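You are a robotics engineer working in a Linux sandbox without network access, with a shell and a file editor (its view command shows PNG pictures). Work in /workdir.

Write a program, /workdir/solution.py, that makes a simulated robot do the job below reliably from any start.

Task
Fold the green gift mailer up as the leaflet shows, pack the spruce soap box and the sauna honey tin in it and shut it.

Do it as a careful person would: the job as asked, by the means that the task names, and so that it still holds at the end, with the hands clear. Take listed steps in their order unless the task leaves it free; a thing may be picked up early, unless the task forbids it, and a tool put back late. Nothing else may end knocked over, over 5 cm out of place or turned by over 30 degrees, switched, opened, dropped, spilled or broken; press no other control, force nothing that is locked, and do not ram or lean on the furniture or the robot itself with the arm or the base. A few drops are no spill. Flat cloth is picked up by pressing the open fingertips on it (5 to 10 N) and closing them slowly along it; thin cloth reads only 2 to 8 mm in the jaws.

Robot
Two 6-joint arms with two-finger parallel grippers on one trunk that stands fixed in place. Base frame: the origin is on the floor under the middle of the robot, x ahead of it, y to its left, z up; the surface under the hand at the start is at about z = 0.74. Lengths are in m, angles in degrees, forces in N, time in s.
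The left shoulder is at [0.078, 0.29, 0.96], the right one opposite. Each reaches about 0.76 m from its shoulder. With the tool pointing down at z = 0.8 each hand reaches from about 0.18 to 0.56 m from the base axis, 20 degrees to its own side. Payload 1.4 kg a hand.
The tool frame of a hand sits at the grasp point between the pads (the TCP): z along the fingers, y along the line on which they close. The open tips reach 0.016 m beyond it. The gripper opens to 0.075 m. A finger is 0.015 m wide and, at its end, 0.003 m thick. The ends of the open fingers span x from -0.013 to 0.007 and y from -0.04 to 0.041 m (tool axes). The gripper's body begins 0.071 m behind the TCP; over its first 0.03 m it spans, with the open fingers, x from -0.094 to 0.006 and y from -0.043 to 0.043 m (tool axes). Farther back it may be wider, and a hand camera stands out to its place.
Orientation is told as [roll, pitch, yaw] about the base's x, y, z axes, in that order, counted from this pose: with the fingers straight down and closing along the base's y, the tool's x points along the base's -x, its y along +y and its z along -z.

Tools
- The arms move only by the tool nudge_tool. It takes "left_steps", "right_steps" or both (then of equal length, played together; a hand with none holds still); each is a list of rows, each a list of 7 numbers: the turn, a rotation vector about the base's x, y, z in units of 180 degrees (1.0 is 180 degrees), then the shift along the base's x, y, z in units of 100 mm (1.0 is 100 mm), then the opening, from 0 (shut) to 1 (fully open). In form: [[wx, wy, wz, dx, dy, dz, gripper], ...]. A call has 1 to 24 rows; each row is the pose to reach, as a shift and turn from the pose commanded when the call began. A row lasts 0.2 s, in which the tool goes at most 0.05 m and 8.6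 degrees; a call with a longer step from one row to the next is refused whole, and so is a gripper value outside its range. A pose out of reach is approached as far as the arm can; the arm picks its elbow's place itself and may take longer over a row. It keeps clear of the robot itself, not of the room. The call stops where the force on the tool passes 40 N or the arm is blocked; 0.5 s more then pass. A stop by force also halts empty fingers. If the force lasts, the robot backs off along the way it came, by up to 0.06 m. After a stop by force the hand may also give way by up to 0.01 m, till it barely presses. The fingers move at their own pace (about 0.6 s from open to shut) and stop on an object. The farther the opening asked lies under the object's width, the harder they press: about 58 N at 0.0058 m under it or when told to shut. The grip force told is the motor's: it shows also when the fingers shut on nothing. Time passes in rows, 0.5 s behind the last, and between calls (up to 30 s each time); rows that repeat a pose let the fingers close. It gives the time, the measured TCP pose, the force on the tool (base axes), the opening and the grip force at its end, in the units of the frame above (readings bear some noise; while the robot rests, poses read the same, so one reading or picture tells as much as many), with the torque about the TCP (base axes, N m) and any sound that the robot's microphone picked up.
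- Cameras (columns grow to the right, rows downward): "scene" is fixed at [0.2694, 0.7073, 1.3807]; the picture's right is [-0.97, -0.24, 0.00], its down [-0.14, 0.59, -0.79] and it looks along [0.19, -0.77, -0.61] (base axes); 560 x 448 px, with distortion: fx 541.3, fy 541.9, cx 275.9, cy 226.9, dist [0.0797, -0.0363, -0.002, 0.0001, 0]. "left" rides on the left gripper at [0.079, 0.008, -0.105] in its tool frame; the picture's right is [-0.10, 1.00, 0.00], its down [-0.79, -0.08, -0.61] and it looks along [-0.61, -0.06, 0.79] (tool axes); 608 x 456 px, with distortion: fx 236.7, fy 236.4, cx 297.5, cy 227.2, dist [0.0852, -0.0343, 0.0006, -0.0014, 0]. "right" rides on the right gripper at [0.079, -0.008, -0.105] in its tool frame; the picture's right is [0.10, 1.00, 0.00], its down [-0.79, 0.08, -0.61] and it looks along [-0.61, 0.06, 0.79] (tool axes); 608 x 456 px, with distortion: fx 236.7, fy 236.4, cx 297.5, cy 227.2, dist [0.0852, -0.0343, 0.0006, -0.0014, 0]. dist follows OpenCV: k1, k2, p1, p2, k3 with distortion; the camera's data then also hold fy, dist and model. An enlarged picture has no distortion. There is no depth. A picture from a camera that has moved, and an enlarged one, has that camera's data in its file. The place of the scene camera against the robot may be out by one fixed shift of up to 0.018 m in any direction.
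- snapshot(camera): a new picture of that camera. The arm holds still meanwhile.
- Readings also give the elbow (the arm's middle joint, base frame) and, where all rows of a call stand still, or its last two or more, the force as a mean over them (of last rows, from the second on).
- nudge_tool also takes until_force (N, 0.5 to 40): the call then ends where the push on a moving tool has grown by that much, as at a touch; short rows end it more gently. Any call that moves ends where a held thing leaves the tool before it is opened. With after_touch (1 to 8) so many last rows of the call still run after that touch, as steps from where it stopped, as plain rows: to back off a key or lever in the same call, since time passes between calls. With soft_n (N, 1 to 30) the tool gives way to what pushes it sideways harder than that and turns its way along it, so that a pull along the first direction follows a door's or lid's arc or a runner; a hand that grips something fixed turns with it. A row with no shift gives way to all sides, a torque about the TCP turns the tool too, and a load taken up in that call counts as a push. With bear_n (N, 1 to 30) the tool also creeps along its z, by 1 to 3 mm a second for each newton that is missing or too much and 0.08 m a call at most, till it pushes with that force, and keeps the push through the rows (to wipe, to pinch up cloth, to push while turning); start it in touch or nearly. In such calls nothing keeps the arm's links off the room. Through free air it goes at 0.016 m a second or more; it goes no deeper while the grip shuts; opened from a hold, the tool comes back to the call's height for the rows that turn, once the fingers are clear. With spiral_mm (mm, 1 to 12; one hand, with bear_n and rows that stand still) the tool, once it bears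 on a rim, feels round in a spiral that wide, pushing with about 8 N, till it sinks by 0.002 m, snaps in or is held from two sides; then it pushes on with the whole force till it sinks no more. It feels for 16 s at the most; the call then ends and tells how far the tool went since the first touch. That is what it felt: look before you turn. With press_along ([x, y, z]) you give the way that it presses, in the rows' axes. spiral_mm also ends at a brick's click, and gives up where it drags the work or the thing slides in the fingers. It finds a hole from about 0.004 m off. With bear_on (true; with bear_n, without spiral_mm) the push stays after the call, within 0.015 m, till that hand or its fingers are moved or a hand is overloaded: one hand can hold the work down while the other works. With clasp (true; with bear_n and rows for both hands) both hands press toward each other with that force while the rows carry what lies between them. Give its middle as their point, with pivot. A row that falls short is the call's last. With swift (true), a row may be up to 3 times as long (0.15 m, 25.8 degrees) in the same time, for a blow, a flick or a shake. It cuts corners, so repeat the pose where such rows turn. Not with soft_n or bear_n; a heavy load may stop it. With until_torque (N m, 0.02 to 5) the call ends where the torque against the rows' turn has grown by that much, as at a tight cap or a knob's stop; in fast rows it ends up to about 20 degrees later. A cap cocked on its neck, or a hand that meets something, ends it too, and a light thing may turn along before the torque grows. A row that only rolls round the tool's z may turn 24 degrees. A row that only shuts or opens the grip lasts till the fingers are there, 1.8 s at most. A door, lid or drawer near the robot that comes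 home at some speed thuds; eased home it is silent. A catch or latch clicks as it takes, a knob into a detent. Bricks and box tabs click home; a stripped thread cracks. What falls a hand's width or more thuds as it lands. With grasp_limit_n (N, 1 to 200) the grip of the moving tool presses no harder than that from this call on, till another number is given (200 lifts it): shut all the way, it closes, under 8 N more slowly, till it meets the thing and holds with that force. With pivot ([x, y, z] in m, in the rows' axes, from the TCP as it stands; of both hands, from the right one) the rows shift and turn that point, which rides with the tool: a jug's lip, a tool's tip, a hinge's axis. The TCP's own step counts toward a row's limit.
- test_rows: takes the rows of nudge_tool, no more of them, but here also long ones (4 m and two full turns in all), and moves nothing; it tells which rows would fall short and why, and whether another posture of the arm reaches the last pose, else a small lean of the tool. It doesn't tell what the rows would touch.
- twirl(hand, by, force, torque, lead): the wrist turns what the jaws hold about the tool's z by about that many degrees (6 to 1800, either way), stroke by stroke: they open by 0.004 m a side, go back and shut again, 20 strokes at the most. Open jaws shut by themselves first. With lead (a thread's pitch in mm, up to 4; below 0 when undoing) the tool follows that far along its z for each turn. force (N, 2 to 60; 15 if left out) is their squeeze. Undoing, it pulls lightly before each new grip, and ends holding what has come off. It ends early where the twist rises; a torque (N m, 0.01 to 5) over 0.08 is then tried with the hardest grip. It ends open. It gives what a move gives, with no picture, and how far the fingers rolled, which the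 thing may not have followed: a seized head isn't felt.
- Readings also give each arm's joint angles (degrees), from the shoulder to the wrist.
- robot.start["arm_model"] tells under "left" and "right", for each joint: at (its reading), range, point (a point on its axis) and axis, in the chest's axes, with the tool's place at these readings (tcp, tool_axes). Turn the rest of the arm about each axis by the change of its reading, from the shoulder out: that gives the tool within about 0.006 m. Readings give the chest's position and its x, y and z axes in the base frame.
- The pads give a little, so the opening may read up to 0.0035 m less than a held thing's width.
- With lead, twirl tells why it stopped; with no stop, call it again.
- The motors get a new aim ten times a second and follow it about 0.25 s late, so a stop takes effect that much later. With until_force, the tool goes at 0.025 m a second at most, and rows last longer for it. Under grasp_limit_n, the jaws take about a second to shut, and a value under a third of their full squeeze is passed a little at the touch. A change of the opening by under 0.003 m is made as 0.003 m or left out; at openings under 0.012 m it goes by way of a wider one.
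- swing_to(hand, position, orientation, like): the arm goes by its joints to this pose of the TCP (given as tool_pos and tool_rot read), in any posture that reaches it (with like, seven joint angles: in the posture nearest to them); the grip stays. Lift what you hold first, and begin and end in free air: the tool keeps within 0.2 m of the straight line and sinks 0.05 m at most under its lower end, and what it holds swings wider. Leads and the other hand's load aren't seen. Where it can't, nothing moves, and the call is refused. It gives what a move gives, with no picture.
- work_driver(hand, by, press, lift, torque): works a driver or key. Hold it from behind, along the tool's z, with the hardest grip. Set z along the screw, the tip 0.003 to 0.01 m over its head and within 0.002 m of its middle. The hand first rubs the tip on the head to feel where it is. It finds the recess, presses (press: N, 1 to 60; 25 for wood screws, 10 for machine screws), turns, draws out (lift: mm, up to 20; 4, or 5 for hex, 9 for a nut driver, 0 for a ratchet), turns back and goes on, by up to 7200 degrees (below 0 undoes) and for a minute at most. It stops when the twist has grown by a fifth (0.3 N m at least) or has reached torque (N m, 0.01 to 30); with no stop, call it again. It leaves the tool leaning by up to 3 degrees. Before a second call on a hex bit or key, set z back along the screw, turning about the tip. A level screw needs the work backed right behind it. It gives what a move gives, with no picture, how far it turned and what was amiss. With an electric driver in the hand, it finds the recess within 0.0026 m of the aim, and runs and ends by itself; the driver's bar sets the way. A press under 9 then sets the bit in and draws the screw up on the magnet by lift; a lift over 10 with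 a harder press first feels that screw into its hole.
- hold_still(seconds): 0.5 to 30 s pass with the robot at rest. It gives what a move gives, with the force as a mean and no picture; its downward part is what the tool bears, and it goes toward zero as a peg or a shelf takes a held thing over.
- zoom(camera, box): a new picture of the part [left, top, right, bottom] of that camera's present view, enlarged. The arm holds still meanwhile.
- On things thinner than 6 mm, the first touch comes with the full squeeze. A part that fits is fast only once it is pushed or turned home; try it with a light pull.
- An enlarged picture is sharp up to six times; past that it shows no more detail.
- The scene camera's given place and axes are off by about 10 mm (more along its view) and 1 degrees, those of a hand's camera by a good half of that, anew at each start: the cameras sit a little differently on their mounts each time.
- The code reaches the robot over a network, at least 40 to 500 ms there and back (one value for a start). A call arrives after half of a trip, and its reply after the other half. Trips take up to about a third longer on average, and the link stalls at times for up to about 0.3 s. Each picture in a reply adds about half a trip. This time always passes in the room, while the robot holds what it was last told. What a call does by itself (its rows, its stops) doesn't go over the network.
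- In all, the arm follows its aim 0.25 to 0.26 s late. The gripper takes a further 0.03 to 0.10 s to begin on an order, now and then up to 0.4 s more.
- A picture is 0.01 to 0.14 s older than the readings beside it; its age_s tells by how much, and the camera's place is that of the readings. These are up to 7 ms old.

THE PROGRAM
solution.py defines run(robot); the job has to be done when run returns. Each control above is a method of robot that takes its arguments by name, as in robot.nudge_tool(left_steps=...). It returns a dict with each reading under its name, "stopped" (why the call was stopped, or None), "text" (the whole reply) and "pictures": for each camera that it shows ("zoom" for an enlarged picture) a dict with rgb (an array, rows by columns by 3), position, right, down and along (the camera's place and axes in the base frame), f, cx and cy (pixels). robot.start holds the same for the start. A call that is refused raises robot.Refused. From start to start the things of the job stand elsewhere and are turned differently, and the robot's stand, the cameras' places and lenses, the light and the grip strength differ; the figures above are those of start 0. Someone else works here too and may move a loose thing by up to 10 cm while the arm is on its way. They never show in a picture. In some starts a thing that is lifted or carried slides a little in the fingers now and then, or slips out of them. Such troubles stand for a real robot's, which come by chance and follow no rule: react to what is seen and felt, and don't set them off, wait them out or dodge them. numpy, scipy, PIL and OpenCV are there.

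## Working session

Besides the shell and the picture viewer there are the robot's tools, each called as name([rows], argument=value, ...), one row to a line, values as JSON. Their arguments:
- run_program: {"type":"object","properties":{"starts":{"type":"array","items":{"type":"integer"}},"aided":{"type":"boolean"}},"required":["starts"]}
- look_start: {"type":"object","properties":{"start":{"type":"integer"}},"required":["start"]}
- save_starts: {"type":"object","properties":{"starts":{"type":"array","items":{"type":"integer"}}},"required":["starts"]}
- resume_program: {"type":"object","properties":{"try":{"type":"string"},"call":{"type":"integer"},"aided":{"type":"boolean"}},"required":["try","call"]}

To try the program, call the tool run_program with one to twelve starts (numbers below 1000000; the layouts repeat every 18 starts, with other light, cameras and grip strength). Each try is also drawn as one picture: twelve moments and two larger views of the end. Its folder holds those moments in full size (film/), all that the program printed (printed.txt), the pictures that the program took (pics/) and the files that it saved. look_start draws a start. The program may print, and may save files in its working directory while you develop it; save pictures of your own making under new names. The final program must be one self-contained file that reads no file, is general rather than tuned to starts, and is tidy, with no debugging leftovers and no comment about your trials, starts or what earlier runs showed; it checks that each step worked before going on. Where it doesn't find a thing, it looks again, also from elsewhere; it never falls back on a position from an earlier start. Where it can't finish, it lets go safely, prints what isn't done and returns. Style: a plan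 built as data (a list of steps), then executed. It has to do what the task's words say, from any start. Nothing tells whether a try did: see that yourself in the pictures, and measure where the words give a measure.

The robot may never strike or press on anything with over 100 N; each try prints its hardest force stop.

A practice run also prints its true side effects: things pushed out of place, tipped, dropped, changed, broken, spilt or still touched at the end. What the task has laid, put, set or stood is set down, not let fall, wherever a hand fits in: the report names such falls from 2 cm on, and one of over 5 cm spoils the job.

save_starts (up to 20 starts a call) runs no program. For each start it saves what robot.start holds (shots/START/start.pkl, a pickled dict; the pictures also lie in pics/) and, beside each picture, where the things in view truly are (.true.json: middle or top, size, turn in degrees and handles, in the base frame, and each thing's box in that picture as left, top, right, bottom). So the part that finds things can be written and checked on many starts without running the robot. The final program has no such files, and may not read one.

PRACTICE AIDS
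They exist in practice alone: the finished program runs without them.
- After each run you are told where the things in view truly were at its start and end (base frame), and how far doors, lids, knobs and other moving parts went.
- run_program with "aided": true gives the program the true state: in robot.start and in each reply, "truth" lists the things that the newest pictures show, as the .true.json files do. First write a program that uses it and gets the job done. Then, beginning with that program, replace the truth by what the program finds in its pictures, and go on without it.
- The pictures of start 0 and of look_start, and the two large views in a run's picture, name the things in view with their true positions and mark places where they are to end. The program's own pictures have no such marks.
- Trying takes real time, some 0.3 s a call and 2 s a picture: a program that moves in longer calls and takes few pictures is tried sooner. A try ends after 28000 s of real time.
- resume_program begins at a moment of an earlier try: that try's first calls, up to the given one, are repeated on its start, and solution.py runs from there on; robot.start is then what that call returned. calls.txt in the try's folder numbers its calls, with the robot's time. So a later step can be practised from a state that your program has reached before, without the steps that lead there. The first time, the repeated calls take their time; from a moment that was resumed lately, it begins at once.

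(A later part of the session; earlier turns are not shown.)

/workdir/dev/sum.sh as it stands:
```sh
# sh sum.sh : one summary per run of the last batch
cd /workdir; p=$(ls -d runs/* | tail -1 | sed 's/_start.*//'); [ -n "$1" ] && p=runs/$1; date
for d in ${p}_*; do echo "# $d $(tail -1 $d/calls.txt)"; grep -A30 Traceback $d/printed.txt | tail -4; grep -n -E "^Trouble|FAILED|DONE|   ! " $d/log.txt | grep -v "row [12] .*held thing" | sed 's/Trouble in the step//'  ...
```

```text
truly, at the start (base frame, m): green gift mailer middle [0.256, -0.075, 0.741], turned -86.0 degrees; spruce soap box middle [0.312, 0.234, 0.753], turned 23.0 degrees; green gift mailer inside top [0.26, -0.075, 0.743], turned -86.0 degrees; sauna honey tin middle [0.282, 0.322, 0.753], turned 13.0 degrees; green gift mailer back wall middle [0.34, -0.069, 0.741], turned to -0.0 degrees (shut 90.0, open 0.0); green gift mailer left outer wall middle [0.247, 0.043, 0.741], turned to -0.0 degrees (shut 90.0, open 0.0); green gift mailer left back ear middle [0.33, 0.039, 0.741], turned to 0.0 degrees (shut 90.0, open 0.0); green gift mailer front wall middle [0.172, -0.082, 0.741], turned to 0.0 degrees (shut 90.0, open 0.0); green gift mailer left wall top middle [0.244, 0.077, 0.741], turned to 0.0 degrees (shut 90.0, open 0.0); green gift mailer left front ear middle [0.164, 0.027, 0.741], turned to -0.0 degrees (shut 90.0, open 0.0); small order tray middle [0.297, 0.277, 0.745], turned 19.0 degrees; green gift mailer right outer wall middle [0.265, -0.194, 0.741], turned to -0.0 degrees (shut 90.0, open 0.0); green gift mailer right back ear middle [0.347, -0.178, 0.741], turned to 0.0 degrees (shut 90.0, open 0.0); green gift mailer lid middle [0.423, -0.063, 0.741], turned to -0.0 degrees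 (shut 90.0, open 0.0); green gift mailer left inner wall middle [0.241, 0.11, 0.741], turned to 0.0 degrees (shut 90.0, open 0.0); green gift mailer left lid wing middle [0.415, 0.036, 0.741], turned to 0.0 degrees (shut 90.0, open 0.0)
truly, at the end (base frame, m): green gift mailer middle [0.436, -0.058, 0.741], turned -75.0 degrees; spruce soap box middle [0.433, -0.091, 0.752], turned 15.0 degrees; green gift mailer inside top [0.44, -0.057, 0.743], turned -75.0 degrees; sauna honey tin middle [0.423, -0.03, 0.752], turned 112.0 degrees; green gift mailer right lid wing middle [0.456, -0.132, 0.821], turned to 90.5 degrees (shut 90.0, open 0.0); green gift mailer right wall top middle [0.458, -0.14, 0.803], turned to 79.9 degrees (shut 90.0, open 0.0); green gift mailer right outer wall middle [0.459, -0.143, 0.772], turned to 89.6 degrees (shut 90.0, open 0.0); green gift mailer right inner wall middle [0.457, -0.137, 0.774], turned to 99.3 degrees (shut 90.0, open 0.0); green gift mailer tuck flap middle [0.389, -0.07, 0.863], turned to 63.4 degrees (shut 90.0, open 0.0); green gift mailer lid middle [0.451, -0.054, 0.838], turned to 48.1 degrees (shut 90.0, open 0.0); green gift mailer left lid wing middle [0.416, 0.015, 0.821], turned to 92.8 degrees (shut 90.0, open 0.0); green gift mailer left wall top middle [0.414, 0.024, 0.802], turned to 94.1 degrees (shut 90.0, open 0.0); green gift mailer front wall middle [0.384, -0.072, 0.772], turned to 91.0 degrees (shut 90.0, open 0.0); green gift mailer left outer wall middle [0.413, 0.028, 0.772], turned to 89.6 degrees (shut 90.0, open 0.0); green gift mailer back wall middle [0.488, -0.044, 0.772], turned to 89.8 degrees (shut 90.0, open 0.0); small order tray middle [0.297, 0.277, 0.745], turned 19.0 degrees
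truly, parts that move: green gift mailer back wall turns from 90 (shut) to 0 (open) degrees: -0 at the start, -0 to 164.2 on the way, 89.8 at the end; green gift mailer left outer wall turns from 90 (shut) to 0 (open) degrees: -0 at the start, -0.1 to 90.5 on the way, 89.6 at the end; green gift mailer left back ear turns from 90 (shut) to 0 (open) degrees: 0 at the start, -78.8 to 171.3 on the way, 89.5 at the end; green gift mailer front wall turns from 90 (shut) to 0 (open) degrees: 0 at the start, 0 to 157.6 on the way, 91 at the end; green gift mailer left wall top turns from 90 (shut) to 0 (open) degrees: 0 at the start, -0.2 to 99.4 on the way, 94.1 at the end; green gift mailer left front ear turns from 90 (shut) to 0 (open) degrees: -0 at the start, -52.8 to 162.9 on the way, 89.5 at the end; green gift mailer right outer wall turns from 90 (shut) to 0 (open) degrees: -0 at the start, -0 to 90.4 on the way, 89.6 at the end; green gift mailer right back ear turns from 90 (shut) to 0 (open) degrees: 0 at the start, -78.8 to 167.8 on the way, 89.5 at the end

start 7: the program ran to its end; ended at 626 s after 409 calls; force stops 0; side effects: none; picture: runs/084_start7/film.png
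truly, at the start (base frame, m): green gift mailer middle [0.251, -0.126, 0.741], turned -80.0 degrees; spruce soap box middle [0.311, 0.267, 0.753], turned -80.0 degrees; green gift mailer inside top [0.255, -0.125, 0.743], turned -80.0 degrees; sauna honey tin middle [0.403, 0.278, 0.753], turned -90.0 degrees; small order tray middle [0.356, 0.272, 0.745], turned -84.0 degrees; green gift mailer back wall middle [0.334, -0.111, 0.741], turned to -0.0 degrees (shut 90.0, open 0.0); green gift mailer right back ear middle [0.352, -0.218, 0.741], turned to 0.0 degrees (shut 90.0, open 0.0); green gift mailer lid middle [0.416, -0.096, 0.741], turned to -0.0 degrees (shut 90.0, open 0.0); green gift mailer left back ear middle [0.314, -0.004, 0.741], turned to 0.0 degrees (shut 90.0, open 0.0); green gift mailer right outer wall middle [0.272, -0.243, 0.741], turned to -0.0 degrees (shut 90.0, open 0.0); green gift mailer left outer wall middle [0.23, -0.008, 0.741], turned to -0.0 degrees (shut 90.0, open 0.0); green gift mailer right lid wing middle [0.434, -0.194, 0.741], turned to 0.0 degrees (shut 90.0, open 0.0); green gift mailer left inner wall middle [0.218, 0.058, 0.741], turned to 0.0 degrees (shut 90.0, open 0.0); green gift mailer front wall middle [0.168, -0.14, 0.741], turned to -0.0 degrees (shut 90.0, open 0.0); green gift mailer left lid wing middle [0.399, 0.002, 0.741], turned to 0.0 degrees (shut 90.0, open 0.0); green gift mailer right wall top middle [0.278, -0.276, 0.741], turned to 0.0 degrees (shut 90.0, open 0.0)
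truly, at the end (base frame, m): green gift mailer middle [0.387, -0.058, 0.741], turned -97.0 degrees; spruce soap box middle [0.392, -0.094, 0.752], turned -8.0 degrees; green gift mailer inside top [0.391, -0.059, 0.743], turned -97.0 degrees; sauna honey tin middle [0.384, -0.026, 0.752], turned -92.0 degrees; green gift mailer right wall top middle [0.377, -0.143, 0.803], turned to 80.3 degrees (shut 90.0, open 0.0); green gift mailer right outer wall middle [0.377, -0.146, 0.772], turned to 89.6 degrees (shut 90.0, open 0.0); green gift mailer right inner wall middle [0.378, -0.139, 0.774], turned to 98.9 degrees (shut 90.0, open 0.0); green gift mailer right lid wing middle [0.379, -0.133, 0.778], turned to 94.3 degrees (shut 90.0, open 0.0); green gift mailer right back ear middle [0.407, -0.146, 0.77], turned to 89.5 degrees (shut 90.0, open 0.0); green gift mailer lid middle [0.387, -0.058, 0.8], turned to 91.5 degrees (shut 90.0, open 0.0); green gift mailer left wall top middle [0.397, 0.026, 0.802], turned to 93.2 degrees (shut 90.0, open 0.0); small order tray middle [0.356, 0.272, 0.745], turned -84.0 degrees; green gift mailer left outer wall middle [0.397, 0.03, 0.772], turned to 89.6 degrees (shut 90.0, open 0.0); green gift mailer tuck flap middle [0.336, -0.052, 0.771], turned to 88.1 degrees (shut 90.0, open 0.0); green gift mailer front wall middle [0.333, -0.052, 0.772], turned to 89.4 degrees (shut 90.0, open 0.0); green gift mailer left inner wall middle [0.396, 0.023, 0.772], turned to 86.1 degrees (shut 90.0, open 0.0)
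truly, parts that move: green gift mailer back wall turns from 90 (shut) to 0 (open) degrees: -0 at the start, -0 to 162.7 on the way, 91 at the end; green gift mailer right back ear turns from 90 (shut) to 0 (open) degrees: 0 at the start, -74.9 to 166.5 on the way, 89.5 at the end; green gift mailer lid turns from 90 (shut) to 0 (open) degrees: -0 at the start, -9 to 91.5 on the way, 91.5 at the end; green gift mailer left back ear turns from 90 (shut) to 0 (open) degrees: 0 at the start, -74.9 to 167.7 on the way, 89.7 at the end; green gift mailer right outer wall turns from 90 (shut) to 0 (open) degrees: -0 at the start, -0 to 90.4 on the way, 89.6 at the end; green gift mailer left outer wall turns from 90 (shut) to 0 (open) degrees: -0 at the start, -0 to 90.4 on the way, 89.6 at the end; green gift mailer right lid wing turns from 90 (shut) to 0 (open) degrees: 0 at the start, 0 to 172 on the way, 94.3 at the end; green gift mailer left inner wall turns from 90 (shut) to 0 (open) degrees: 0 at the start, 0 to 111 on the way, 86.1 at the end

start 10: the program ran to its end; ended at 487 s after 412 calls; force stops 0; side effects: none; picture: runs/084_start10/film.png
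truly, at the start (base frame, m): green gift mailer middle [0.305, -0.172, 0.741], turned -117.0 degrees; spruce soap box middle [0.327, 0.246, 0.753], turned -125.0 degrees; green gift mailer inside top [0.308, -0.174, 0.743], turned -117.0 degrees; sauna honey tin middle [0.4, 0.188, 0.753], turned -135.0 degrees; green gift mailer back wall middle [0.38, -0.21, 0.741], turned to -0.0 degrees (shut 90.0, open 0.0); small order tray middle [0.362, 0.218, 0.745], turned -129.0 degrees; green gift mailer right back ear middle [0.33, -0.306, 0.741], turned to 0.0 degrees (shut 90.0, open 0.0); green gift mailer left back ear middle [0.427, -0.112, 0.741], turned to 0.0 degrees (shut 90.0, open 0.0); green gift mailer lid middle [0.454, -0.247, 0.741], turned to -0.0 degrees (shut 90.0, open 0.0); green gift mailer right outer wall middle [0.251, -0.278, 0.741], turned to -0.0 degrees (shut 90.0, open 0.0); green gift mailer left outer wall middle [0.358, -0.065, 0.741], turned to -0.0 degrees (shut 90.0, open 0.0); green gift mailer front wall middle [0.229, -0.134, 0.741], turned to 0.0 degrees (shut 90.0, open 0.0); green gift mailer left inner wall middle [0.388, -0.005, 0.741], turned to 0.0 degrees (shut 90.0, open 0.0); green gift mailer right lid wing middle [0.41, -0.336, 0.741], turned to 0.0 degrees (shut 90.0, open 0.0); green gift mailer left lid wing middle [0.499, -0.158, 0.741], turned to 0.0 degrees (shut 90.0, open 0.0); green gift mailer right wall top middle [0.236, -0.309, 0.741], turned to 0.0 degrees (shut 90.0, open 0.0)
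truly, at the end (base frame, m): green gift mailer middle [0.39, -0.08, 0.741], turned -100.0 degrees; spruce soap box middle [0.383, -0.112, 0.752], turned 167.0 degrees; green gift mailer inside top [0.394, -0.08, 0.743], turned -100.0 degrees; sauna honey tin middle [0.396, -0.044, 0.752], turned -126.0 degrees; green gift mailer right wall top middle [0.376, -0.164, 0.803], turned to 80.3 degrees (shut 90.0, open 0.0); green gift mailer right outer wall middle [0.375, -0.167, 0.772], turned to 89.6 degrees (shut 90.0, open 0.0); green gift mailer right inner wall middle [0.376, -0.16, 0.774], turned to 98.9 degrees (shut 90.0, open 0.0); green gift mailer right lid wing middle [0.379, -0.154, 0.778], turned to 95.2 degrees (shut 90.0, open 0.0); green gift mailer left wall top middle [0.404, 0.004, 0.802], turned to 93.7 degrees (shut 90.0, open 0.0); small order tray middle [0.362, 0.218, 0.745], turned -129.0 degrees; green gift mailer lid middle [0.39, -0.08, 0.8], turned to 91.5 degrees (shut 90.0, open 0.0); green gift mailer left outer wall middle [0.405, 0.008, 0.772], turned to 89.6 degrees (shut 90.0, open 0.0); green gift mailer left inner wall middle [0.403, 0.001, 0.772], turned to 85.6 degrees (shut 90.0, open 0.0); green gift mailer left lid wing middle [0.404, -0.005, 0.778], turned to 92.3 degrees (shut 90.0, open 0.0); green gift mailer tuck flap middle [0.339, -0.071, 0.771], turned to 88.1 degrees (shut 90.0, open 0.0); green gift mailer front wall middle [0.336, -0.071, 0.772], turned to 89.4 degrees (shut 90.0, open 0.0)
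truly, parts that move: green gift mailer back wall turns from 90 (shut) to 0 (open) degrees: -0 at the start, -0 to 162.9 on the way, 91 at the end; green gift mailer right back ear turns from 90 (shut) to 0 (open) degrees: 0 at the start, -74.6 to 165.6 on the way, 89.5 at the end; green gift mailer left back ear turns from 90 (shut) to 0 (open) degrees: 0 at the start, -74.6 to 157.7 on the way, 89.5 at the end; green gift mailer lid turns from 90 (shut) to 0 (open) degrees: -0 at the start, -9.9 to 91.5 on the way, 91.5 at the end; green gift mailer right outer wall turns from 90 (shut) to 0 (open) degrees: -0 at the start, -0 to 90.5 on the way, 89.6 at the end; green gift mailer left outer wall turns from 90 (shut) to 0 (open) degrees: -0 at the start, -0.1 to 91 on the way, 89.6 at the end; green gift mailer front wall turns from 90 (shut) to 0 (open) degrees: 0 at the start, 0 to 151.6 on the way, 89.4 at the end; green gift mailer left inner wall turns from 90 (shut) to 0 (open) degrees: 0 at the start, 0 to 112.4 on the way, 85.6 at the end

start 15: the program ran to its end; ended at 511 s after 415 calls; force stops 0; side effects: none; picture: runs/084_start15/film.png
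truly, at the start (base frame, m): green gift mailer middle [0.429, -0.152, 0.741], turned -126.0 degrees; spruce soap box middle [0.507, 0.226, 0.753], turned 101.0 degrees; green gift mailer inside top [0.432, -0.154, 0.743], turned -126.0 degrees; sauna honey tin middle [0.415, 0.214, 0.753], turned 91.0 degrees; green gift mailer front wall middle [0.36, -0.103, 0.741], turned to 0.0 degrees (shut 90.0, open 0.0); green gift mailer right front ear middle [0.298, -0.192, 0.741], turned to -0.0 degrees (shut 90.0, open 0.0); green gift mailer right outer wall middle [0.36, -0.248, 0.741], turned to -0.0 degrees (shut 90.0, open 0.0); green gift mailer left front ear middle [0.424, -0.015, 0.741], turned to -0.0 degrees (shut 90.0, open 0.0); green gift mailer right wall top middle [0.34, -0.276, 0.741], turned to 0.0 degrees (shut 90.0, open 0.0); green gift mailer right inner wall middle [0.321, -0.303, 0.741], turned to 0.0 degrees (shut 90.0, open 0.0); green gift mailer left outer wall middle [0.498, -0.055, 0.741], turned to -0.0 degrees (shut 90.0, open 0.0); green gift mailer back wall middle [0.498, -0.201, 0.741], turned to -0.0 degrees (shut 90.0, open 0.0); green gift mailer right back ear middle [0.433, -0.288, 0.741], turned to 0.0 degrees (shut 90.0, open 0.0); green gift mailer left wall top middle [0.518, -0.027, 0.741], turned to 0.0 degrees (shut 90.0, open 0.0); green gift mailer left back ear middle [0.56, -0.111, 0.741], turned to 0.0 degrees (shut 90.0, open 0.0); green gift mailer left inner wall middle [0.537, 0.0, 0.741], turned to 0.0 degrees (shut 90.0, open 0.0)
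truly, at the end (base frame, m): green gift mailer middle [0.389, -0.061, 0.741], turned -97.0 degrees; spruce soap box middle [0.391, -0.092, 0.752], turned 173.0 degrees; green gift mailer inside top [0.393, -0.061, 0.743], turned -97.0 degrees; sauna honey tin middle [0.389, -0.027, 0.752], turned 97.0 degrees; green gift mailer right wall top middle [0.378, -0.145, 0.803], turned to 80.3 degrees (shut 90.0, open 0.0); green gift mailer right outer wall middle [0.378, -0.148, 0.772], turned to 89.6 degrees (shut 90.0, open 0.0); green gift mailer right lid wing middle [0.38, -0.137, 0.778], turned to 90.0 degrees (shut 90.0, open 0.0); green gift mailer right inner wall middle [0.379, -0.141, 0.774], turned to 98.9 degrees (shut 90.0, open 0.0); small order tray middle [0.462, 0.22, 0.745], turned 97.0 degrees; green gift mailer left wall top middle [0.399, 0.024, 0.803], turned to 86.6 degrees (shut 90.0, open 0.0); green gift mailer lid middle [0.389, -0.061, 0.8], turned to 91.5 degrees (shut 90.0, open 0.0); green gift mailer left outer wall middle [0.4, 0.027, 0.772], turned to 89.6 degrees (shut 90.0, open 0.0); green gift mailer left inner wall middle [0.399, 0.02, 0.773], turned to 92.8 degrees (shut 90.0, open 0.0); green gift mailer left lid wing middle [0.399, 0.015, 0.778], turned to 92.3 degrees (shut 90.0, open 0.0); green gift mailer tuck flap middle [0.338, -0.054, 0.771], turned to 88.1 degrees (shut 90.0, open 0.0); green gift mailer front wall middle [0.335, -0.054, 0.772], turned to 89.3 degrees (shut 90.0, open 0.0)
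truly, parts that move: green gift mailer front wall turns from 90 (shut) to 0 (open) degrees: 0 at the start, 0 to 156.1 on the way, 89.3 at the end; green gift mailer right front ear turns from 90 (shut) to 0 (open) degrees: -0 at the start, -46.1 to 165.6 on the way, 89.5 at the end; green gift mailer right outer wall turns from 90 (shut) to 0 (open) degrees: -0 at the start, -0 to 90.4 on the way, 89.6 at the end; green gift mailer left front ear turns from 90 (shut) to 0 (open) degrees: -0 at the start, -46.1 to 164.5 on the way, 89.5 at the end; green gift mailer right wall top turns from 90 (shut) to 0 (open) degrees: 0 at the start, -0.2 to 99.7 on the way, 80.3 at the end; green gift mailer right inner wall turns from 90 (shut) to 0 (open) degrees: 0 at the start, -0.1 to 107.5 on the way, 98.9 at the end; green gift mailer left outer wall turns from 90 (shut) to 0 (open) degrees: -0 at the start, -0 to 91.2 on the way, 89.6 at the end; green gift mailer back wall turns from 90 (shut) to 0 (open) degrees: -0 at the start, -0 to 163 on the way, 91 at the end

start 16: the program ran to its end; ended at 523 s after 444 calls; force stops 0; side effects: gift box flap is still touched; picture: runs/084_start16/film.png
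truly, at the start (base frame, m): green gift mailer middle [0.284, -0.105, 0.741], turned -79.0 degrees; spruce soap box middle [0.294, 0.262, 0.753], turned -99.0 degrees; green gift mailer inside top [0.287, -0.104, 0.743], turned -79.0 degrees; sauna honey tin middle [0.385, 0.24, 0.753], turned -109.0 degrees; small order tray middle [0.338, 0.251, 0.745], turned -103.0 degrees; green gift mailer front wall middle [0.201, -0.121, 0.741], turned to 0.0 degrees (shut 90.0, open 0.0); green gift mailer back wall middle [0.367, -0.089, 0.741], turned to -0.0 degrees (shut 90.0, open 0.0); green gift mailer right outer wall middle [0.306, -0.222, 0.741], turned to -0.0 degrees (shut 90.0, open 0.0); green gift mailer left inner wall middle [0.248, 0.078, 0.741], turned to 0.0 degrees (shut 90.0, open 0.0); green gift mailer left outer wall middle [0.261, 0.012, 0.741], turned to -0.0 degrees (shut 90.0, open 0.0); green gift mailer right front ear middle [0.223, -0.228, 0.741], turned to -0.0 degrees (shut 90.0, open 0.0); green gift mailer left front ear middle [0.181, -0.014, 0.741], turned to -0.0 degrees (shut 90.0, open 0.0); green gift mailer right back ear middle [0.386, -0.196, 0.741], turned to 0.0 degrees (shut 90.0, open 0.0); green gift mailer left back ear middle [0.344, 0.018, 0.741], turned to 0.0 degrees (shut 90.0, open 0.0); green gift mailer right wall top middle [0.313, -0.255, 0.741], turned to 0.0 degrees (shut 90.0, open 0.0); green gift mailer left lid wing middle [0.429, 0.025, 0.741], turned to 0.0 degrees (shut 90.0, open 0.0)
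truly, at the end (base frame, m): green gift mailer middle [0.454, -0.031, 0.741], turned -72.0 degrees; spruce soap box middle [0.471, -0.059, 0.752], turned 13.0 degrees; green gift mailer inside top [0.458, -0.03, 0.743], turned -72.0 degrees; sauna honey tin middle [0.437, -0.003, 0.752], turned -83.0 degrees; green gift mailer tuck flap middle [0.513, -0.012, 0.934], turned to -0.0 degrees (shut 90.0, open 0.0); green gift mailer left lid wing middle [0.463, 0.051, 0.856], turned to 93.1 degrees (shut 90.0, open 0.0); green gift mailer left wall top middle [0.427, 0.049, 0.802], turned to 93.0 degrees (shut 90.0, open 0.0); green gift mailer lid middle [0.508, -0.013, 0.855], turned to -3.0 degrees (shut 90.0, open 0.0); green gift mailer right lid wing middle [0.511, -0.093, 0.856], turned to 92.2 degrees (shut 90.0, open 0.0); green gift mailer left outer wall middle [0.426, 0.053, 0.772], turned to 89.6 degrees (shut 90.0, open 0.0); green gift mailer left inner wall middle [0.428, 0.046, 0.772], turned to 86.3 degrees (shut 90.0, open 0.0); green gift mailer left back ear middle [0.456, 0.059, 0.771], turned to 89.5 degrees (shut 90.0, open 0.0); green gift mailer right wall top middle [0.481, -0.112, 0.803], turned to 80.0 degrees (shut 90.0, open 0.0); green gift mailer front wall middle [0.403, -0.049, 0.772], turned to 90.0 degrees (shut 90.0, open 0.0); green gift mailer back wall middle [0.505, -0.014, 0.772], turned to 89.8 degrees (shut 90.0, open 0.0); green gift mailer right inner wall middle [0.48, -0.109, 0.774], turned to 99.2 degrees (shut 90.0, open 0.0)
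truly, parts that move: green gift mailer front wall turns from 90 (shut) to 0 (open) degrees: 0 at the start, 0 to 157.4 on the way, 90 at the end; green gift mailer back wall turns from 90 (shut) to 0 (open) degrees: -0 at the start, -0 to 159.8 on the way, 89.8 at the end; green gift mailer right outer wall turns from 90 (shut) to 0 (open) degrees: -0 at the start, -0 to 90.4 on the way, 89.6 at the end; green gift mailer left inner wall turns from 90 (shut) to 0 (open) degrees: 0 at the start, 0 to 112.2 on the way, 86.3 at the end; green gift mailer left outer wall turns from 90 (shut) to 0 (open) degrees: -0 at the start, -0 to 91.1 on the way, 89.6 at the end; green gift mailer right front ear turns from 90 (shut) to 0 (open) degrees: -0 at the start, -52.2 to 167.3 on the way, 89.5 at the end; green gift mailer left front ear turns from 90 (shut) to 0 (open) degrees: -0 at the start, -52.2 to 162.4 on the way, 89.5 at the end; green gift mailer right back ear turns from 90 (shut) to 0 (open) degrees: 0 at the start, -60 to 172 on the way, 89.5 at the end
```

```bash
cd /workdir/dev; sed -i 's/| sed .s\/Trouble in the step\/\/./| grep -v "row [12] .*held thing" &/; s/cut -c1-250/sed "s,.*|,," | cut -c1-150/' sum.sh; sh sum.sh
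```

```text
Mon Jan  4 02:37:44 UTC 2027
# runs/084_start1 418 608.8 s zoom
30:   ! None ['row 2 (row 2: joint 4 at its end (1 is at the shoulder); short by 0.013 m and 0.0 degrees)']
403:DONE
 B=91 F=90 lbe=91 lfe=89 li=86 lo=90 lt=94 lw=94 L=92 rbe=90 rfe=90 ri=100 ro=90 rt=80 rw=88 T=88 391,-59,1,-6,0
# runs/084_start10 412 487.4 s zoom
395:DONE
 B=89 F=90 lbe=89 lfe=90 li=86 lo=91 lt=94 lw=92 L=92 rbe=90 rfe=90 ri=100 ro=90 rt=80 rw=96 T=88 390,-80,0,-10,0
# runs/084_start15 415 510.8 s zoom
399:DONE
 B=91 F=90 lbe=90 lfe=90 li=94 lo=90 lt=87 lw=92 L=92 rbe=89 rfe=89 ri=100 ro=90 rt=80 rw=90 T=88 388,-60,1,-8,0
# runs/084_start16 444 522.7 s zoom
30:   ! None ['row 2 (row 2: joint 4 at its end (1 is at the shoulder); short by 0.012 m and 1.0 degrees)']
386: "fold the tuck flap": the tuck flap is not in the jaws.
400: "fold the tuck flap": the tuck flap is not in the jaws.
417: "fold the tuck flap": the tuck flap is not in the jaws.
419:   ! None ['row 3 (row 3: joint 4 at its end (1 is at the shoulder); short by 0.021 m and 4.0 degrees)']
423:FAILED 21 fold the tuck flap
 B=89 F=90 lbe=90 lfe=90 li=100 lo=90 lt=80 lw=93 L=1 rbe=88 rfe=90 ri=100 ro=90 rt=80 rw=93 420,-56,1,-5,0
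# runs/084_start2 471 768.2 s zoom
30:   ! None ['row 2 (row 2: joint 4 at its end (1 is at the shoulder); short by 0.008 m and 0.0 degrees)']
32:   ! None ['row 1 (row 1: joint 4 at its end (1 is at the shoulder); short by 0.013 m and 1.0 degrees)']
34:   ! None ['row 1 (row 1: joint 4 at its end (1 is at the shoulder); short by 0.019 m and 1.0 degrees)']
62:   ! None ['row 2 (row 2: joint 4 at its end (1 is at the shoulder); short by 0.012 m and 0.0 degrees)']
89:   ! None ['row 2 (row 2: joint 4 at its end (1 is at the shoulder); short by 0.022 m and 1.0 degrees)']
116:   ! None ['row 2 (row 2: joint 4 at its end (1 is at the shoulder); short by 0.022 m and 1.0 degrees)']
184: "fold the front wall up": the front wall does not stay up.
411:   ! stopped in row 5 (left hand): the held thing left the tool; the commanded pose is now the measured one []
413: "pack the sauna honey tin": the sauna honey tin has left the jaws.
431: "pack the sauna honey tin": the sauna honey tin has left the jaws.
445: "pack the sauna honey tin": the sauna honey tin has left the jaws.
450:FAILED 17 pack the sauna honey tin
 B=89 F=89 lbe=90 lfe=90 li=100 lo=90 lt=80 L=0 rbe=90 rfe=90 ri=100 ro=90 rt=80 383,-100,1,-10,0
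# runs/084_start3 466 683.5 s zoom
57:   ! None ['row 2 (row 2: joint 4 at its end (1 is at the shoulder); short by 0.029 m and 1.0 degrees)']
382: "fold the left wing of the lid": the left wing has not come round to the lid.
447:DONE
 B=91 F=89 lbe=89 lfe=89 li=100 lo=90 lt=79 lw=93 L=92 rbe=89 rfe=90 ri=100 ro=89 rt=80 rw=97 T=88 378,-68,1,-10,0
# runs/084_start4 443 590.0 s zoom
29:   ! None ['row 2 (row 2: joint 4 at its end (1 is at the shoulder); short by 0.025 m and 2.0 degrees)']
31:   ! None ['row 1 (row 1: joint 4 at its end (1 is at the shoulder); short by 0.016 m and 1.0 degrees)']
33:   ! None ['row 1 (row 1: joint 4 at its end (1 is at the shoulder); short by 0.009 m and 1.0 degrees)']
42:   ! None ['row 1 (row 1: joint 4 at its end (1 is at the shoulder); short by 0.011 m and 2.0 degrees)']
44:   ! None ['row 1 (row 1: joint 4 at its end (1 is at the shoulder); short by 0.007 m and 1.0 degrees)']
46: "slide the blank there": the left hand does not get to the mailer.
48:   ! None ['row 2 (row 2: joint 4 at its end (1 is at the shoulder); short by 0.021 m and 1.0 degrees)']
428:DONE
 B=91 F=90 lbe=89 lfe=90 li=92 lo=90 lt=88 lw=91 L=90 rbe=89 rfe=89 ri=100 ro=89 rt=80 rw=92 T=90 399,-70,0,-9,0
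# runs/084_start5 460 589.6 s zoom
29:   ! None ['row 3 (row 3: joint 4 at its end (1 is at the shoulder); short by 0.013 m and 2.0 degrees)']
31:   ! None ['row 1 (row 1: joint 4 at its end (1 is at the shoulder); short by 0.011 m and 0.0 degrees)']
33:   ! None ['row 1 (row 1: joint 4 at its end (1 is at the shoulder); short by 0.021 m and 1.0 degrees)']
358: "fold the right wing of the lid": the right wing has not come round to the lid.
441:DONE
 B=91 F=90 lbe=90 lfe=90 li=86 lo=90 lt=94 lw=93 L=91 rbe=90 rfe=90 ri=100 ro=90 rt=80 rw=94 T=88 371,-62,1,-8,1
# runs/084_start6 545 663.6 s zoom
30:   ! None ['row 2 (row 2: joint 4 at its end (1 is at the shoulder); short by 0.03 m and 1.0 degrees)']
418: "shut the lid": the lid has not stayed shut.
462: "shut the lid": the lid has not stayed shut.
506: "shut the lid": the lid has not stayed shut.
511:FAILED 22 shut the lid
 B=89 F=90 lbe=90 lfe=90 li=86 lo=90 lt=94 lw=93 L=-0 rbe=90 rfe=90 ri=101 ro=90 rt=80 rw=91 T=42 393,-66,0,-7,0
# runs/084_start7 409 625.6 s zoom
31:   ! None ['row 2 (row 2: joint 4 at its end (1 is at the shoulder); short by 0.019 m and 1.0 degrees)']
394:DONE
 B=90 F=91 lbe=90 lfe=89 li=86 lo=90 lt=94 lw=92 L=91 rbe=89 rfe=90 ri=100 ro=89 rt=80 rw=95 T=89 386,-60,1,-7,0
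```

```bash
cd /workdir/dev && wc -l src/*.py && cat src/f_hands.py
```

```text
  213 src/a_geo.py
  157 src/b_rig.py
  147 src/c_see.py
  163 src/d_track.py
  100 src/e_things.py
  144 src/f_hands.py
  558 src/g_job.py
   50 src/h_plan.py
 1532 total


# ---------------------------------------------------------------- moves that the steps share
class Hands(Tracker):
    """Looking before touching, holding the mailer, and letting it go."""

    def __init__(self, robot):
        super().__init__(robot)
        self.holding = dict.fromkeys(NAME)
        self.bench = None

    def check(self, fine, trouble):
        if not fine:
            raise Trouble(trouble)

    def must(self, hand, *poses, **options):
        self.check(self.go(hand, *poses, **options), f'the {NAME[hand]} arm did not get through its move')

    def settle(self, hand, pose):
        """Goes to a pose and makes up for what the readings show to be amiss; gives the shift that this took."""
        shift = np.zeros(3)
        self.must(hand, pose, step=15)
        for _ in range(3):
            miss = pose.point - self.tip(hand)
            if np.linalg.norm(miss) < 2:
                break
            shift = shift + 0.7 * np.clip(miss, -8, 8)
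            self.must(hand, pose.but(shift))
        return shift

    def push_on(self, hand, poses):
        """Pushes through poses one by one, making up for how far the finger has given way; gives that shift."""
        shift = np.zeros(3)
        for pose in poses:
            shift = np.clip(shift + np.clip(0.8 * (self.miss(hand) - shift), -8, 8) * (1, 0, 1), -20, 20)
            self.must(hand, pose.but(shift), step=10)
        return shift

    def easiest(self, hand, poses, places, enough=16):
        """The first of these poses that the arm reaches well with the mailer at all these places, else the best."""
        return max(poses, key=lambda pose: min(enough, *(ease(hand, place @ pose.tool) for place in places)))

    def park(self, hand, aside=180):
        """Takes a hand aside, to where it sees the whole mailer."""
        self.release(hand)
        poses = [Pose((u, aside * hand, 135), leaning(hand, camera, (OUTWARD, 20)), 70)
                 for camera in (125, 155) for u in (-20, 20, 60, -60)]
        self.travel(hand, self.easiest(hand, poses, [self.work]), 125)

    def inspect(self, hand, loose=None, guesses=(), moved=3.0):
        """Looks at the mailer from aside; again if it was far from its place, and if need be with the other hand."""
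        for hand in (hand, hand, -hand, hand):
            self.park(hand)
            before = self.tip(hand)
            if self.look(hand, loose, moved, guesses) and np.linalg.norm(self.tip(hand) - before) < 45:
                return
        raise Trouble('the mailer is not to be seen')

    def approach(self, hand, pose, height, loose=None, guesses=()):
        """Travels to a pose and looks from there, and again if the mailer was not where it was thought to be."""
        self.release(hand)
        inspected = False
        for _ in range(4):
            self.check(self.travel(hand, pose, height), f'the {NAME[hand]} hand does not get to the mailer')
            before = self.tip(hand)
            if not self.look(hand, loose, guesses=guesses) and not inspected:
                self.inspect(hand, loose, guesses, 20)
                inspected = True
            elif np.linalg.norm(self.tip(hand) - before) < 15:
                return
        raise Trouble('the mailer does not keep its place')

    def withdraw(self, hand, distance=80):
        pose = self.here(hand) if hand in self.adrift else self.pose[hand].but(push=None)
        self.go(hand, pose, pose.but(-distance * pose.R[:, 2]))

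    def release(self, hand):
        if self.holding[hand] == 'front wall':
            pose = self.pose[hand].but(push=None)
            self.go(hand, pose, pose.but(opening=20), pose.but(opening=40))
        elif self.holding[hand]:
            self.go(hand, self.pose[hand].but(point=self.tip(hand) + 9 * UP, push=None))
        if self.holding[hand]:
            self.withdraw(hand, 40 if 'flap' in self.holding[hand] else 90)
        self.holding[hand] = None

    def pin(self, hand, what, point, R, opening, force, loose=None):
        """Presses the fingertips on a point of the mailer, and stays."""
        lowest = min(R[2] @ (x, side * (opening / 2 + 3), 0) for x in (-8, 7) for side in (-1, 1))
        pose, push = Pose(point - lowest * UP, R, opening), 0.5 * force
        self.approach(hand, pose.but(-28 * R[:, 2]), point[2] + 75, loose)
        if not opening:
            pose = pose.but(self.settle(hand, pose.but(7 * UP)))
        self.must(hand, pose.but(6 * UP), pose.but(UP), step=8)
        self.holding[hand] = what
        if 'flap' in what:
            self.angles.update(base=0, back=self.angles['back'] + self.angles['base'])
        for _ in range(4):
            self.must(hand, pose.but(push=-push * UP))
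            self.check(abs(self.tip(hand)[2] - pose.point[2]) < 14, f'the fingers have missed the {what}')
            lack = force - self.force(hand)[2]
            if lack < 3:
                break
            push += 0.5 * lack
        self.check(lack < force / 2, f'the {what} is not held down')

    def off_bench(self):
        """How far the mailer lies from its working place, as a share of what is allowed."""
        off = self.bench.inv @ self.work
        return max(np.linalg.norm(off.t) / 12, abs(off.yaw) / 4)

    def take_front(self, hand):
        if self.holding[-hand] or hand * self.tool(-hand).t[1] > -140:
            self.park(-hand)
        walled = self.angles[NAME[hand] + ' outer'] > 60
        pose = Pose((-55, hand * 32, 35) if walled else (-55, hand * 38, 30), leaning(hand, OUTWARD, (OUTWARD, 42)), 42)
        self.approach(hand, pose.but(-60 * pose.R[:, 2]), 95, {'back': 4})
        self.must(hand, pose)
        self.must(hand, *[pose.but(opening=opening) for opening in (25, 10, 0, 0)], grasp_limit_n=200)
        self.holding[hand] = 'front wall'
        self.check(0.8 < self.width(hand) < 9, 'the front wall is not in the jaws')
        self.angles['front'] = 90
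        self.pose[hand] = pose.but(UP * (self.tip(hand)[2] - pose.point[2]), opening=0)

    def hold_front(self, hand):
        """Takes the front wall with one hand, draws the mailer to its working place and bears down on it."""
        if self.holding[hand] != 'front wall' or hand in self.adrift:
            self.take_front(hand)
        if self.off_bench() > 1.2:
            if self.tip(-hand)[2] < 110:
                self.park(-hand)
            self.shift_work(self.bench)
            self.must(hand, self.pose[hand].but(push=None), step=15)
        if self.pose[hand].push is None:
            self.must(hand, self.pose[hand].but(push=-12 * UP))

    def let_go(self):
        """Frees both hands from whatever they touch."""
        for hand in sorted(NAME, key=lambda hand: bool(self.holding[hand])):
            if hand in self.pose and not self.holding[hand] and self.tip(hand)[2] < 215:
                pose = self.here(hand)
                self.go(hand, pose.but(opening=min(75, max(30, self.width(hand) + 8))), grasp_limit_n=200)
                self.withdraw(hand, np.clip(130 - self.tip(hand)[2], 40, 90))
            self.release(hand)
```

```bash
cd /workdir/dev && cat src/b_rig.py src/h_plan.py
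```

```text
# ---------------------------------------------------------------- moving
class Trouble(Exception):
    """A step did not go as it should."""


class Pose:
    """A fingertip at a point, with tool axes R. With finger (a direction) it is the pad on that side,
    else the middle between the pads; push is the force that it is to bring to bear."""

    def __init__(self, point, R, opening=0.0, finger=None, push=None, corner=0.0):
        self.point, self.R, self.opening, self.finger = np.asarray(point, float), R, opening, finger
        self.push, self.corner = push, corner

    def but(self, shift=(0, 0, 0), **changes):
        other = Pose(self.point + shift, self.R, self.opening, self.finger, self.push, self.corner)
        other.__dict__.update(changes)
        return other

    def moved(self, frame):
        return self.but(point=frame(self.point), R=frame.R @ self.R)

    @property
    def tip(self):
        side = 0 if self.finger is None else np.sign(self.R[:, 1] @ self.finger)
        return vec(self.corner, side * self.opening / 2, 16)

    @property
    def tool(self):
        return Frame(self.R, self.point - self.R @ self.tip)


class Arms:
    """Moves the hands through poses that are given in the axes of self.work."""

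    def __init__(self, robot):
        self.robot, self.reading = robot, robot.start
        self.work = Frame()
        self.aim = {h: self.read(h) for h in NAME}
        self.opening = {h: min(75.0, self.width(h)) for h in NAME}
        self.pose, self.adrift, self.clicks = {}, set(), 0
        self.lead = {h: np.zeros(6) for h in NAME}

    def read(self, hand):
        R = Rotation.from_euler('xyz', self.reading[NAME[hand] + '_tool_rot'], degrees=True).as_matrix()
        return Frame(R @ np.diag([-1.0, 1, -1]), 1000 * np.array(self.reading[NAME[hand] + '_tool_pos']))

    def width(self, hand):
        return 1000 * self.reading[NAME[hand] + '_grip_width']

    def grip(self, hand):
        return self.reading[NAME[hand] + '_grip_force']

    def force(self, hand):
        return self.work.R.T @ self.reading[NAME[hand] + '_ft_force']

    def as_read(self, hand, tool):
        return tool

    def as_true(self, hand, tool):
        return tool

    def tool(self, hand):
        """Where the tool is, in the work's axes."""
        return self.work.inv @ self.as_true(hand, self.read(hand))

    def tip(self, hand):
        return self.tool(hand)(self.pose[hand].tip)

    def miss(self, hand):
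        """How far the fingertip is from its point; under load it gives way by more than the readings show."""
        tip = self.pose[hand].tip
        lag = self.work.R.T @ (self.aim[hand](tip) - self.read(hand)(tip))
        return self.pose[hand].point - self.tip(hand) + 0.4 * lag

    def command(self, hand, pose, before):
        """What to ask of the arm, coming from the command before, so that it gets to a pose."""
        tool = self.as_read(hand, self.work @ pose.tool)
        if pose.push is not None:
            tool = loaded(hand, tool, tool(pose.tip), self.work.R @ pose.push)
        q, q_before = joints(hand, tool), joints(hand, before)
        if q is None or q_before is None:
            return tool
        self.lead[hand] = np.clip(2 * self.lead[hand] + q - q_before, -DRAG, DRAG)
        return arm_at(hand, q + self.lead[hand])[0]

    def move(self, paths, step=40.0, swing=8.0, carrying=False, **options):
        """Plays {hand: poses} together; tells whether they were played to their end. Card that slides out
        of the jaws stops a call too: unless the hand is carrying, the rest is then played on."""
        count = max(map(len, paths.values()))
        goals = {}
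        for hand, poses in paths.items():
            goals[hand], before = [], self.aim[hand]
            for pose in poses:
                before = self.command(hand, pose, before)
                goals[hand].append((before, pose.opening))
            goals[hand] += goals[hand][-1:] * (count - len(poses))
            self.pose[hand] = poses[-1]
        held = {hand: [(self.aim[hand], self.opening[hand])] * count for hand in NAME}
        done = stops = 0
        while done < count:
            rows = self.rows({hand: path[done:] for hand, path in goals.items()}, step, swing)[:24]
            if self.play(rows, options):
                done += sum(ends for _, ends in rows)
                continue
            stops += 1
            slid = re.search(r'row (\d+).*held thing', self.reading['stopped'] or '')
            if carrying or not slid or stops > 4:
                return False
            done += sum(ends for _, ends in rows[:int(slid[1]) - 1])
            goals = {**held, **goals}
        return True

    def rows(self, goals, step, swing):
        """Short rows from the present commands through goals, each with whether it ends at one."""
        rows, now = [], {hand: (self.aim[hand], self.opening[hand]) for hand in goals}
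        for goal in (dict(zip(goals, at_once)) for at_once in zip(*goals.values())):
            legs = {h: (goal[h][0].t - now[h][0].t, turn_of(goal[h][0].R @ now[h][0].R.T)) for h in goal}
            count = max(1, *(int(np.ceil(max(np.linalg.norm(d) / step, np.linalg.norm(w) / swing)))
                             for d, w in legs.values()))
            for k in np.arange(1, count + 1) / count:
                rows.append(({h: (Frame(turn(w, k) @ now[h][0].R, now[h][0].t + k * d),
                                  now[h][1] + k * (goal[h][1] - now[h][1])) for h, (d, w) in legs.items()}, k == 1))
            now = goal
        return rows

    def play(self, rows, options):
        steps = {NAME[h] + '_steps': [[*map(float, turn_of(row[h][0].R @ self.aim[h].R.T) / 180),
                                       *map(float, (row[h][0].t - self.aim[h].t) / 100),
                                       float(np.clip(row[h][1] / 75, 0, 1))] for row, _ in rows]
                 for h in rows[0][0]}
        self.reading = self.robot.nudge_tool(**steps, **options)
        for hand, (tool, opening) in rows[-1][0].items():
            self.aim[hand], self.opening[hand] = tool, opening
        self.clicks += str(self.reading.get('heard')).count('click')
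        short = any('reach' in key for key in self.reading)
        for hand in NAME if self.reading['stopped'] else rows[0][0] if short else ():
            self.aim[hand] = self.read(hand)
            self.adrift.add(hand)
        return not (self.reading['stopped'] or short)

    def go(self, hand, *poses, **options):
        return self.move({hand: list(poses)}, **options)

    def here(self, hand):
        tool = self.work.inv @ self.as_true(hand, self.aim[hand])
        return Pose(tool(vec(0, 0, 16)), tool.R, self.opening[hand])

    def travel(self, hand, pose, height):
        """Up to a height, across, and down to a pose."""
        way = [p.but(UP * max(0, height - p.point[2]), push=None) for p in (self.here(hand), pose)]
        if hand in self.adrift and self.go(hand, *way):
            self.aim[hand] = arm_at(hand, joints(hand, self.read(hand)) + self.lead[hand])[0]
            self.adrift.discard(hand)
            way = []
        return self.go(hand, *way, pose)


# ---------------------------------------------------------------- the plan
PLAN = [
    ('find the mailer and the tray', Job.survey),
    ('choose a place for folding the walls', Job.choose_bench, (376, -105, -22)),
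    ('slide the blank there', Job.slide_blank),
    ('raise the front wall', Job.raise_front),
    ('fold the back wall up', Job.fold_back),
    ('fold the front wall up', Job.fold_front),
    ('choose a place for folding the ears', Job.choose_bench, (405, -105, -13)),
    ('turn the right back ear in', Job.fold_ear, RIGHT, 'back'),
    ('turn the right front ear in', Job.fold_ear, RIGHT, 'front'),
    ('turn the left back ear in', Job.fold_ear, LEFT, 'back'),
    ('turn the left front ear in', Job.fold_ear, LEFT, 'front'),
    ('set the back wall square', Job.square_back),
    ('choose a place for rolling the left side', Job.choose_bench, (400, -105, -13), (-42, 246, 0), (-12, 246, 0)),
    ('roll the left side over its ears', Job.roll_side, LEFT),
    ('choose a place for packing', Job.choose_bench, (396, -95, -9)),
    ('roll the right side over its ears', Job.roll_side, RIGHT),
    ('pack the spruce soap box', Job.pack, SOAP, -35),
    ('pack the sauna honey tin', Job.pack, TIN, 31),
    ('choose a place for shutting the lid', Job.choose_bench, (386, -70, -8)),
    ('fold the right wing of the lid', Job.fold_wing, RIGHT),
    ('fold the left wing of the lid', Job.fold_wing, LEFT),
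    ('fold the tuck flap', Job.bend_tuck),
    ('shut the lid', Job.shut),
]
TRIES = 3


def attempt(job, what, step, *arguments):
    """Does one step of the plan, again after a trouble; tells whether it worked."""
    for _ in range(TRIES):
        try:
            step(job, *arguments)
            return True
        except (Trouble, job.robot.Refused) as trouble:
            print(f'Trouble in the step "{what}": {trouble}.')
            job.let_go()
    return False


def run(robot):
    job = Job(robot)
    for number, step in enumerate(PLAN):
        if not attempt(job, *step):
            print('Not done: ' + '; '.join(what for what, *_ in PLAN[number:]) + '.')
            return
    print('The mailer is folded, packed and shut.')
```

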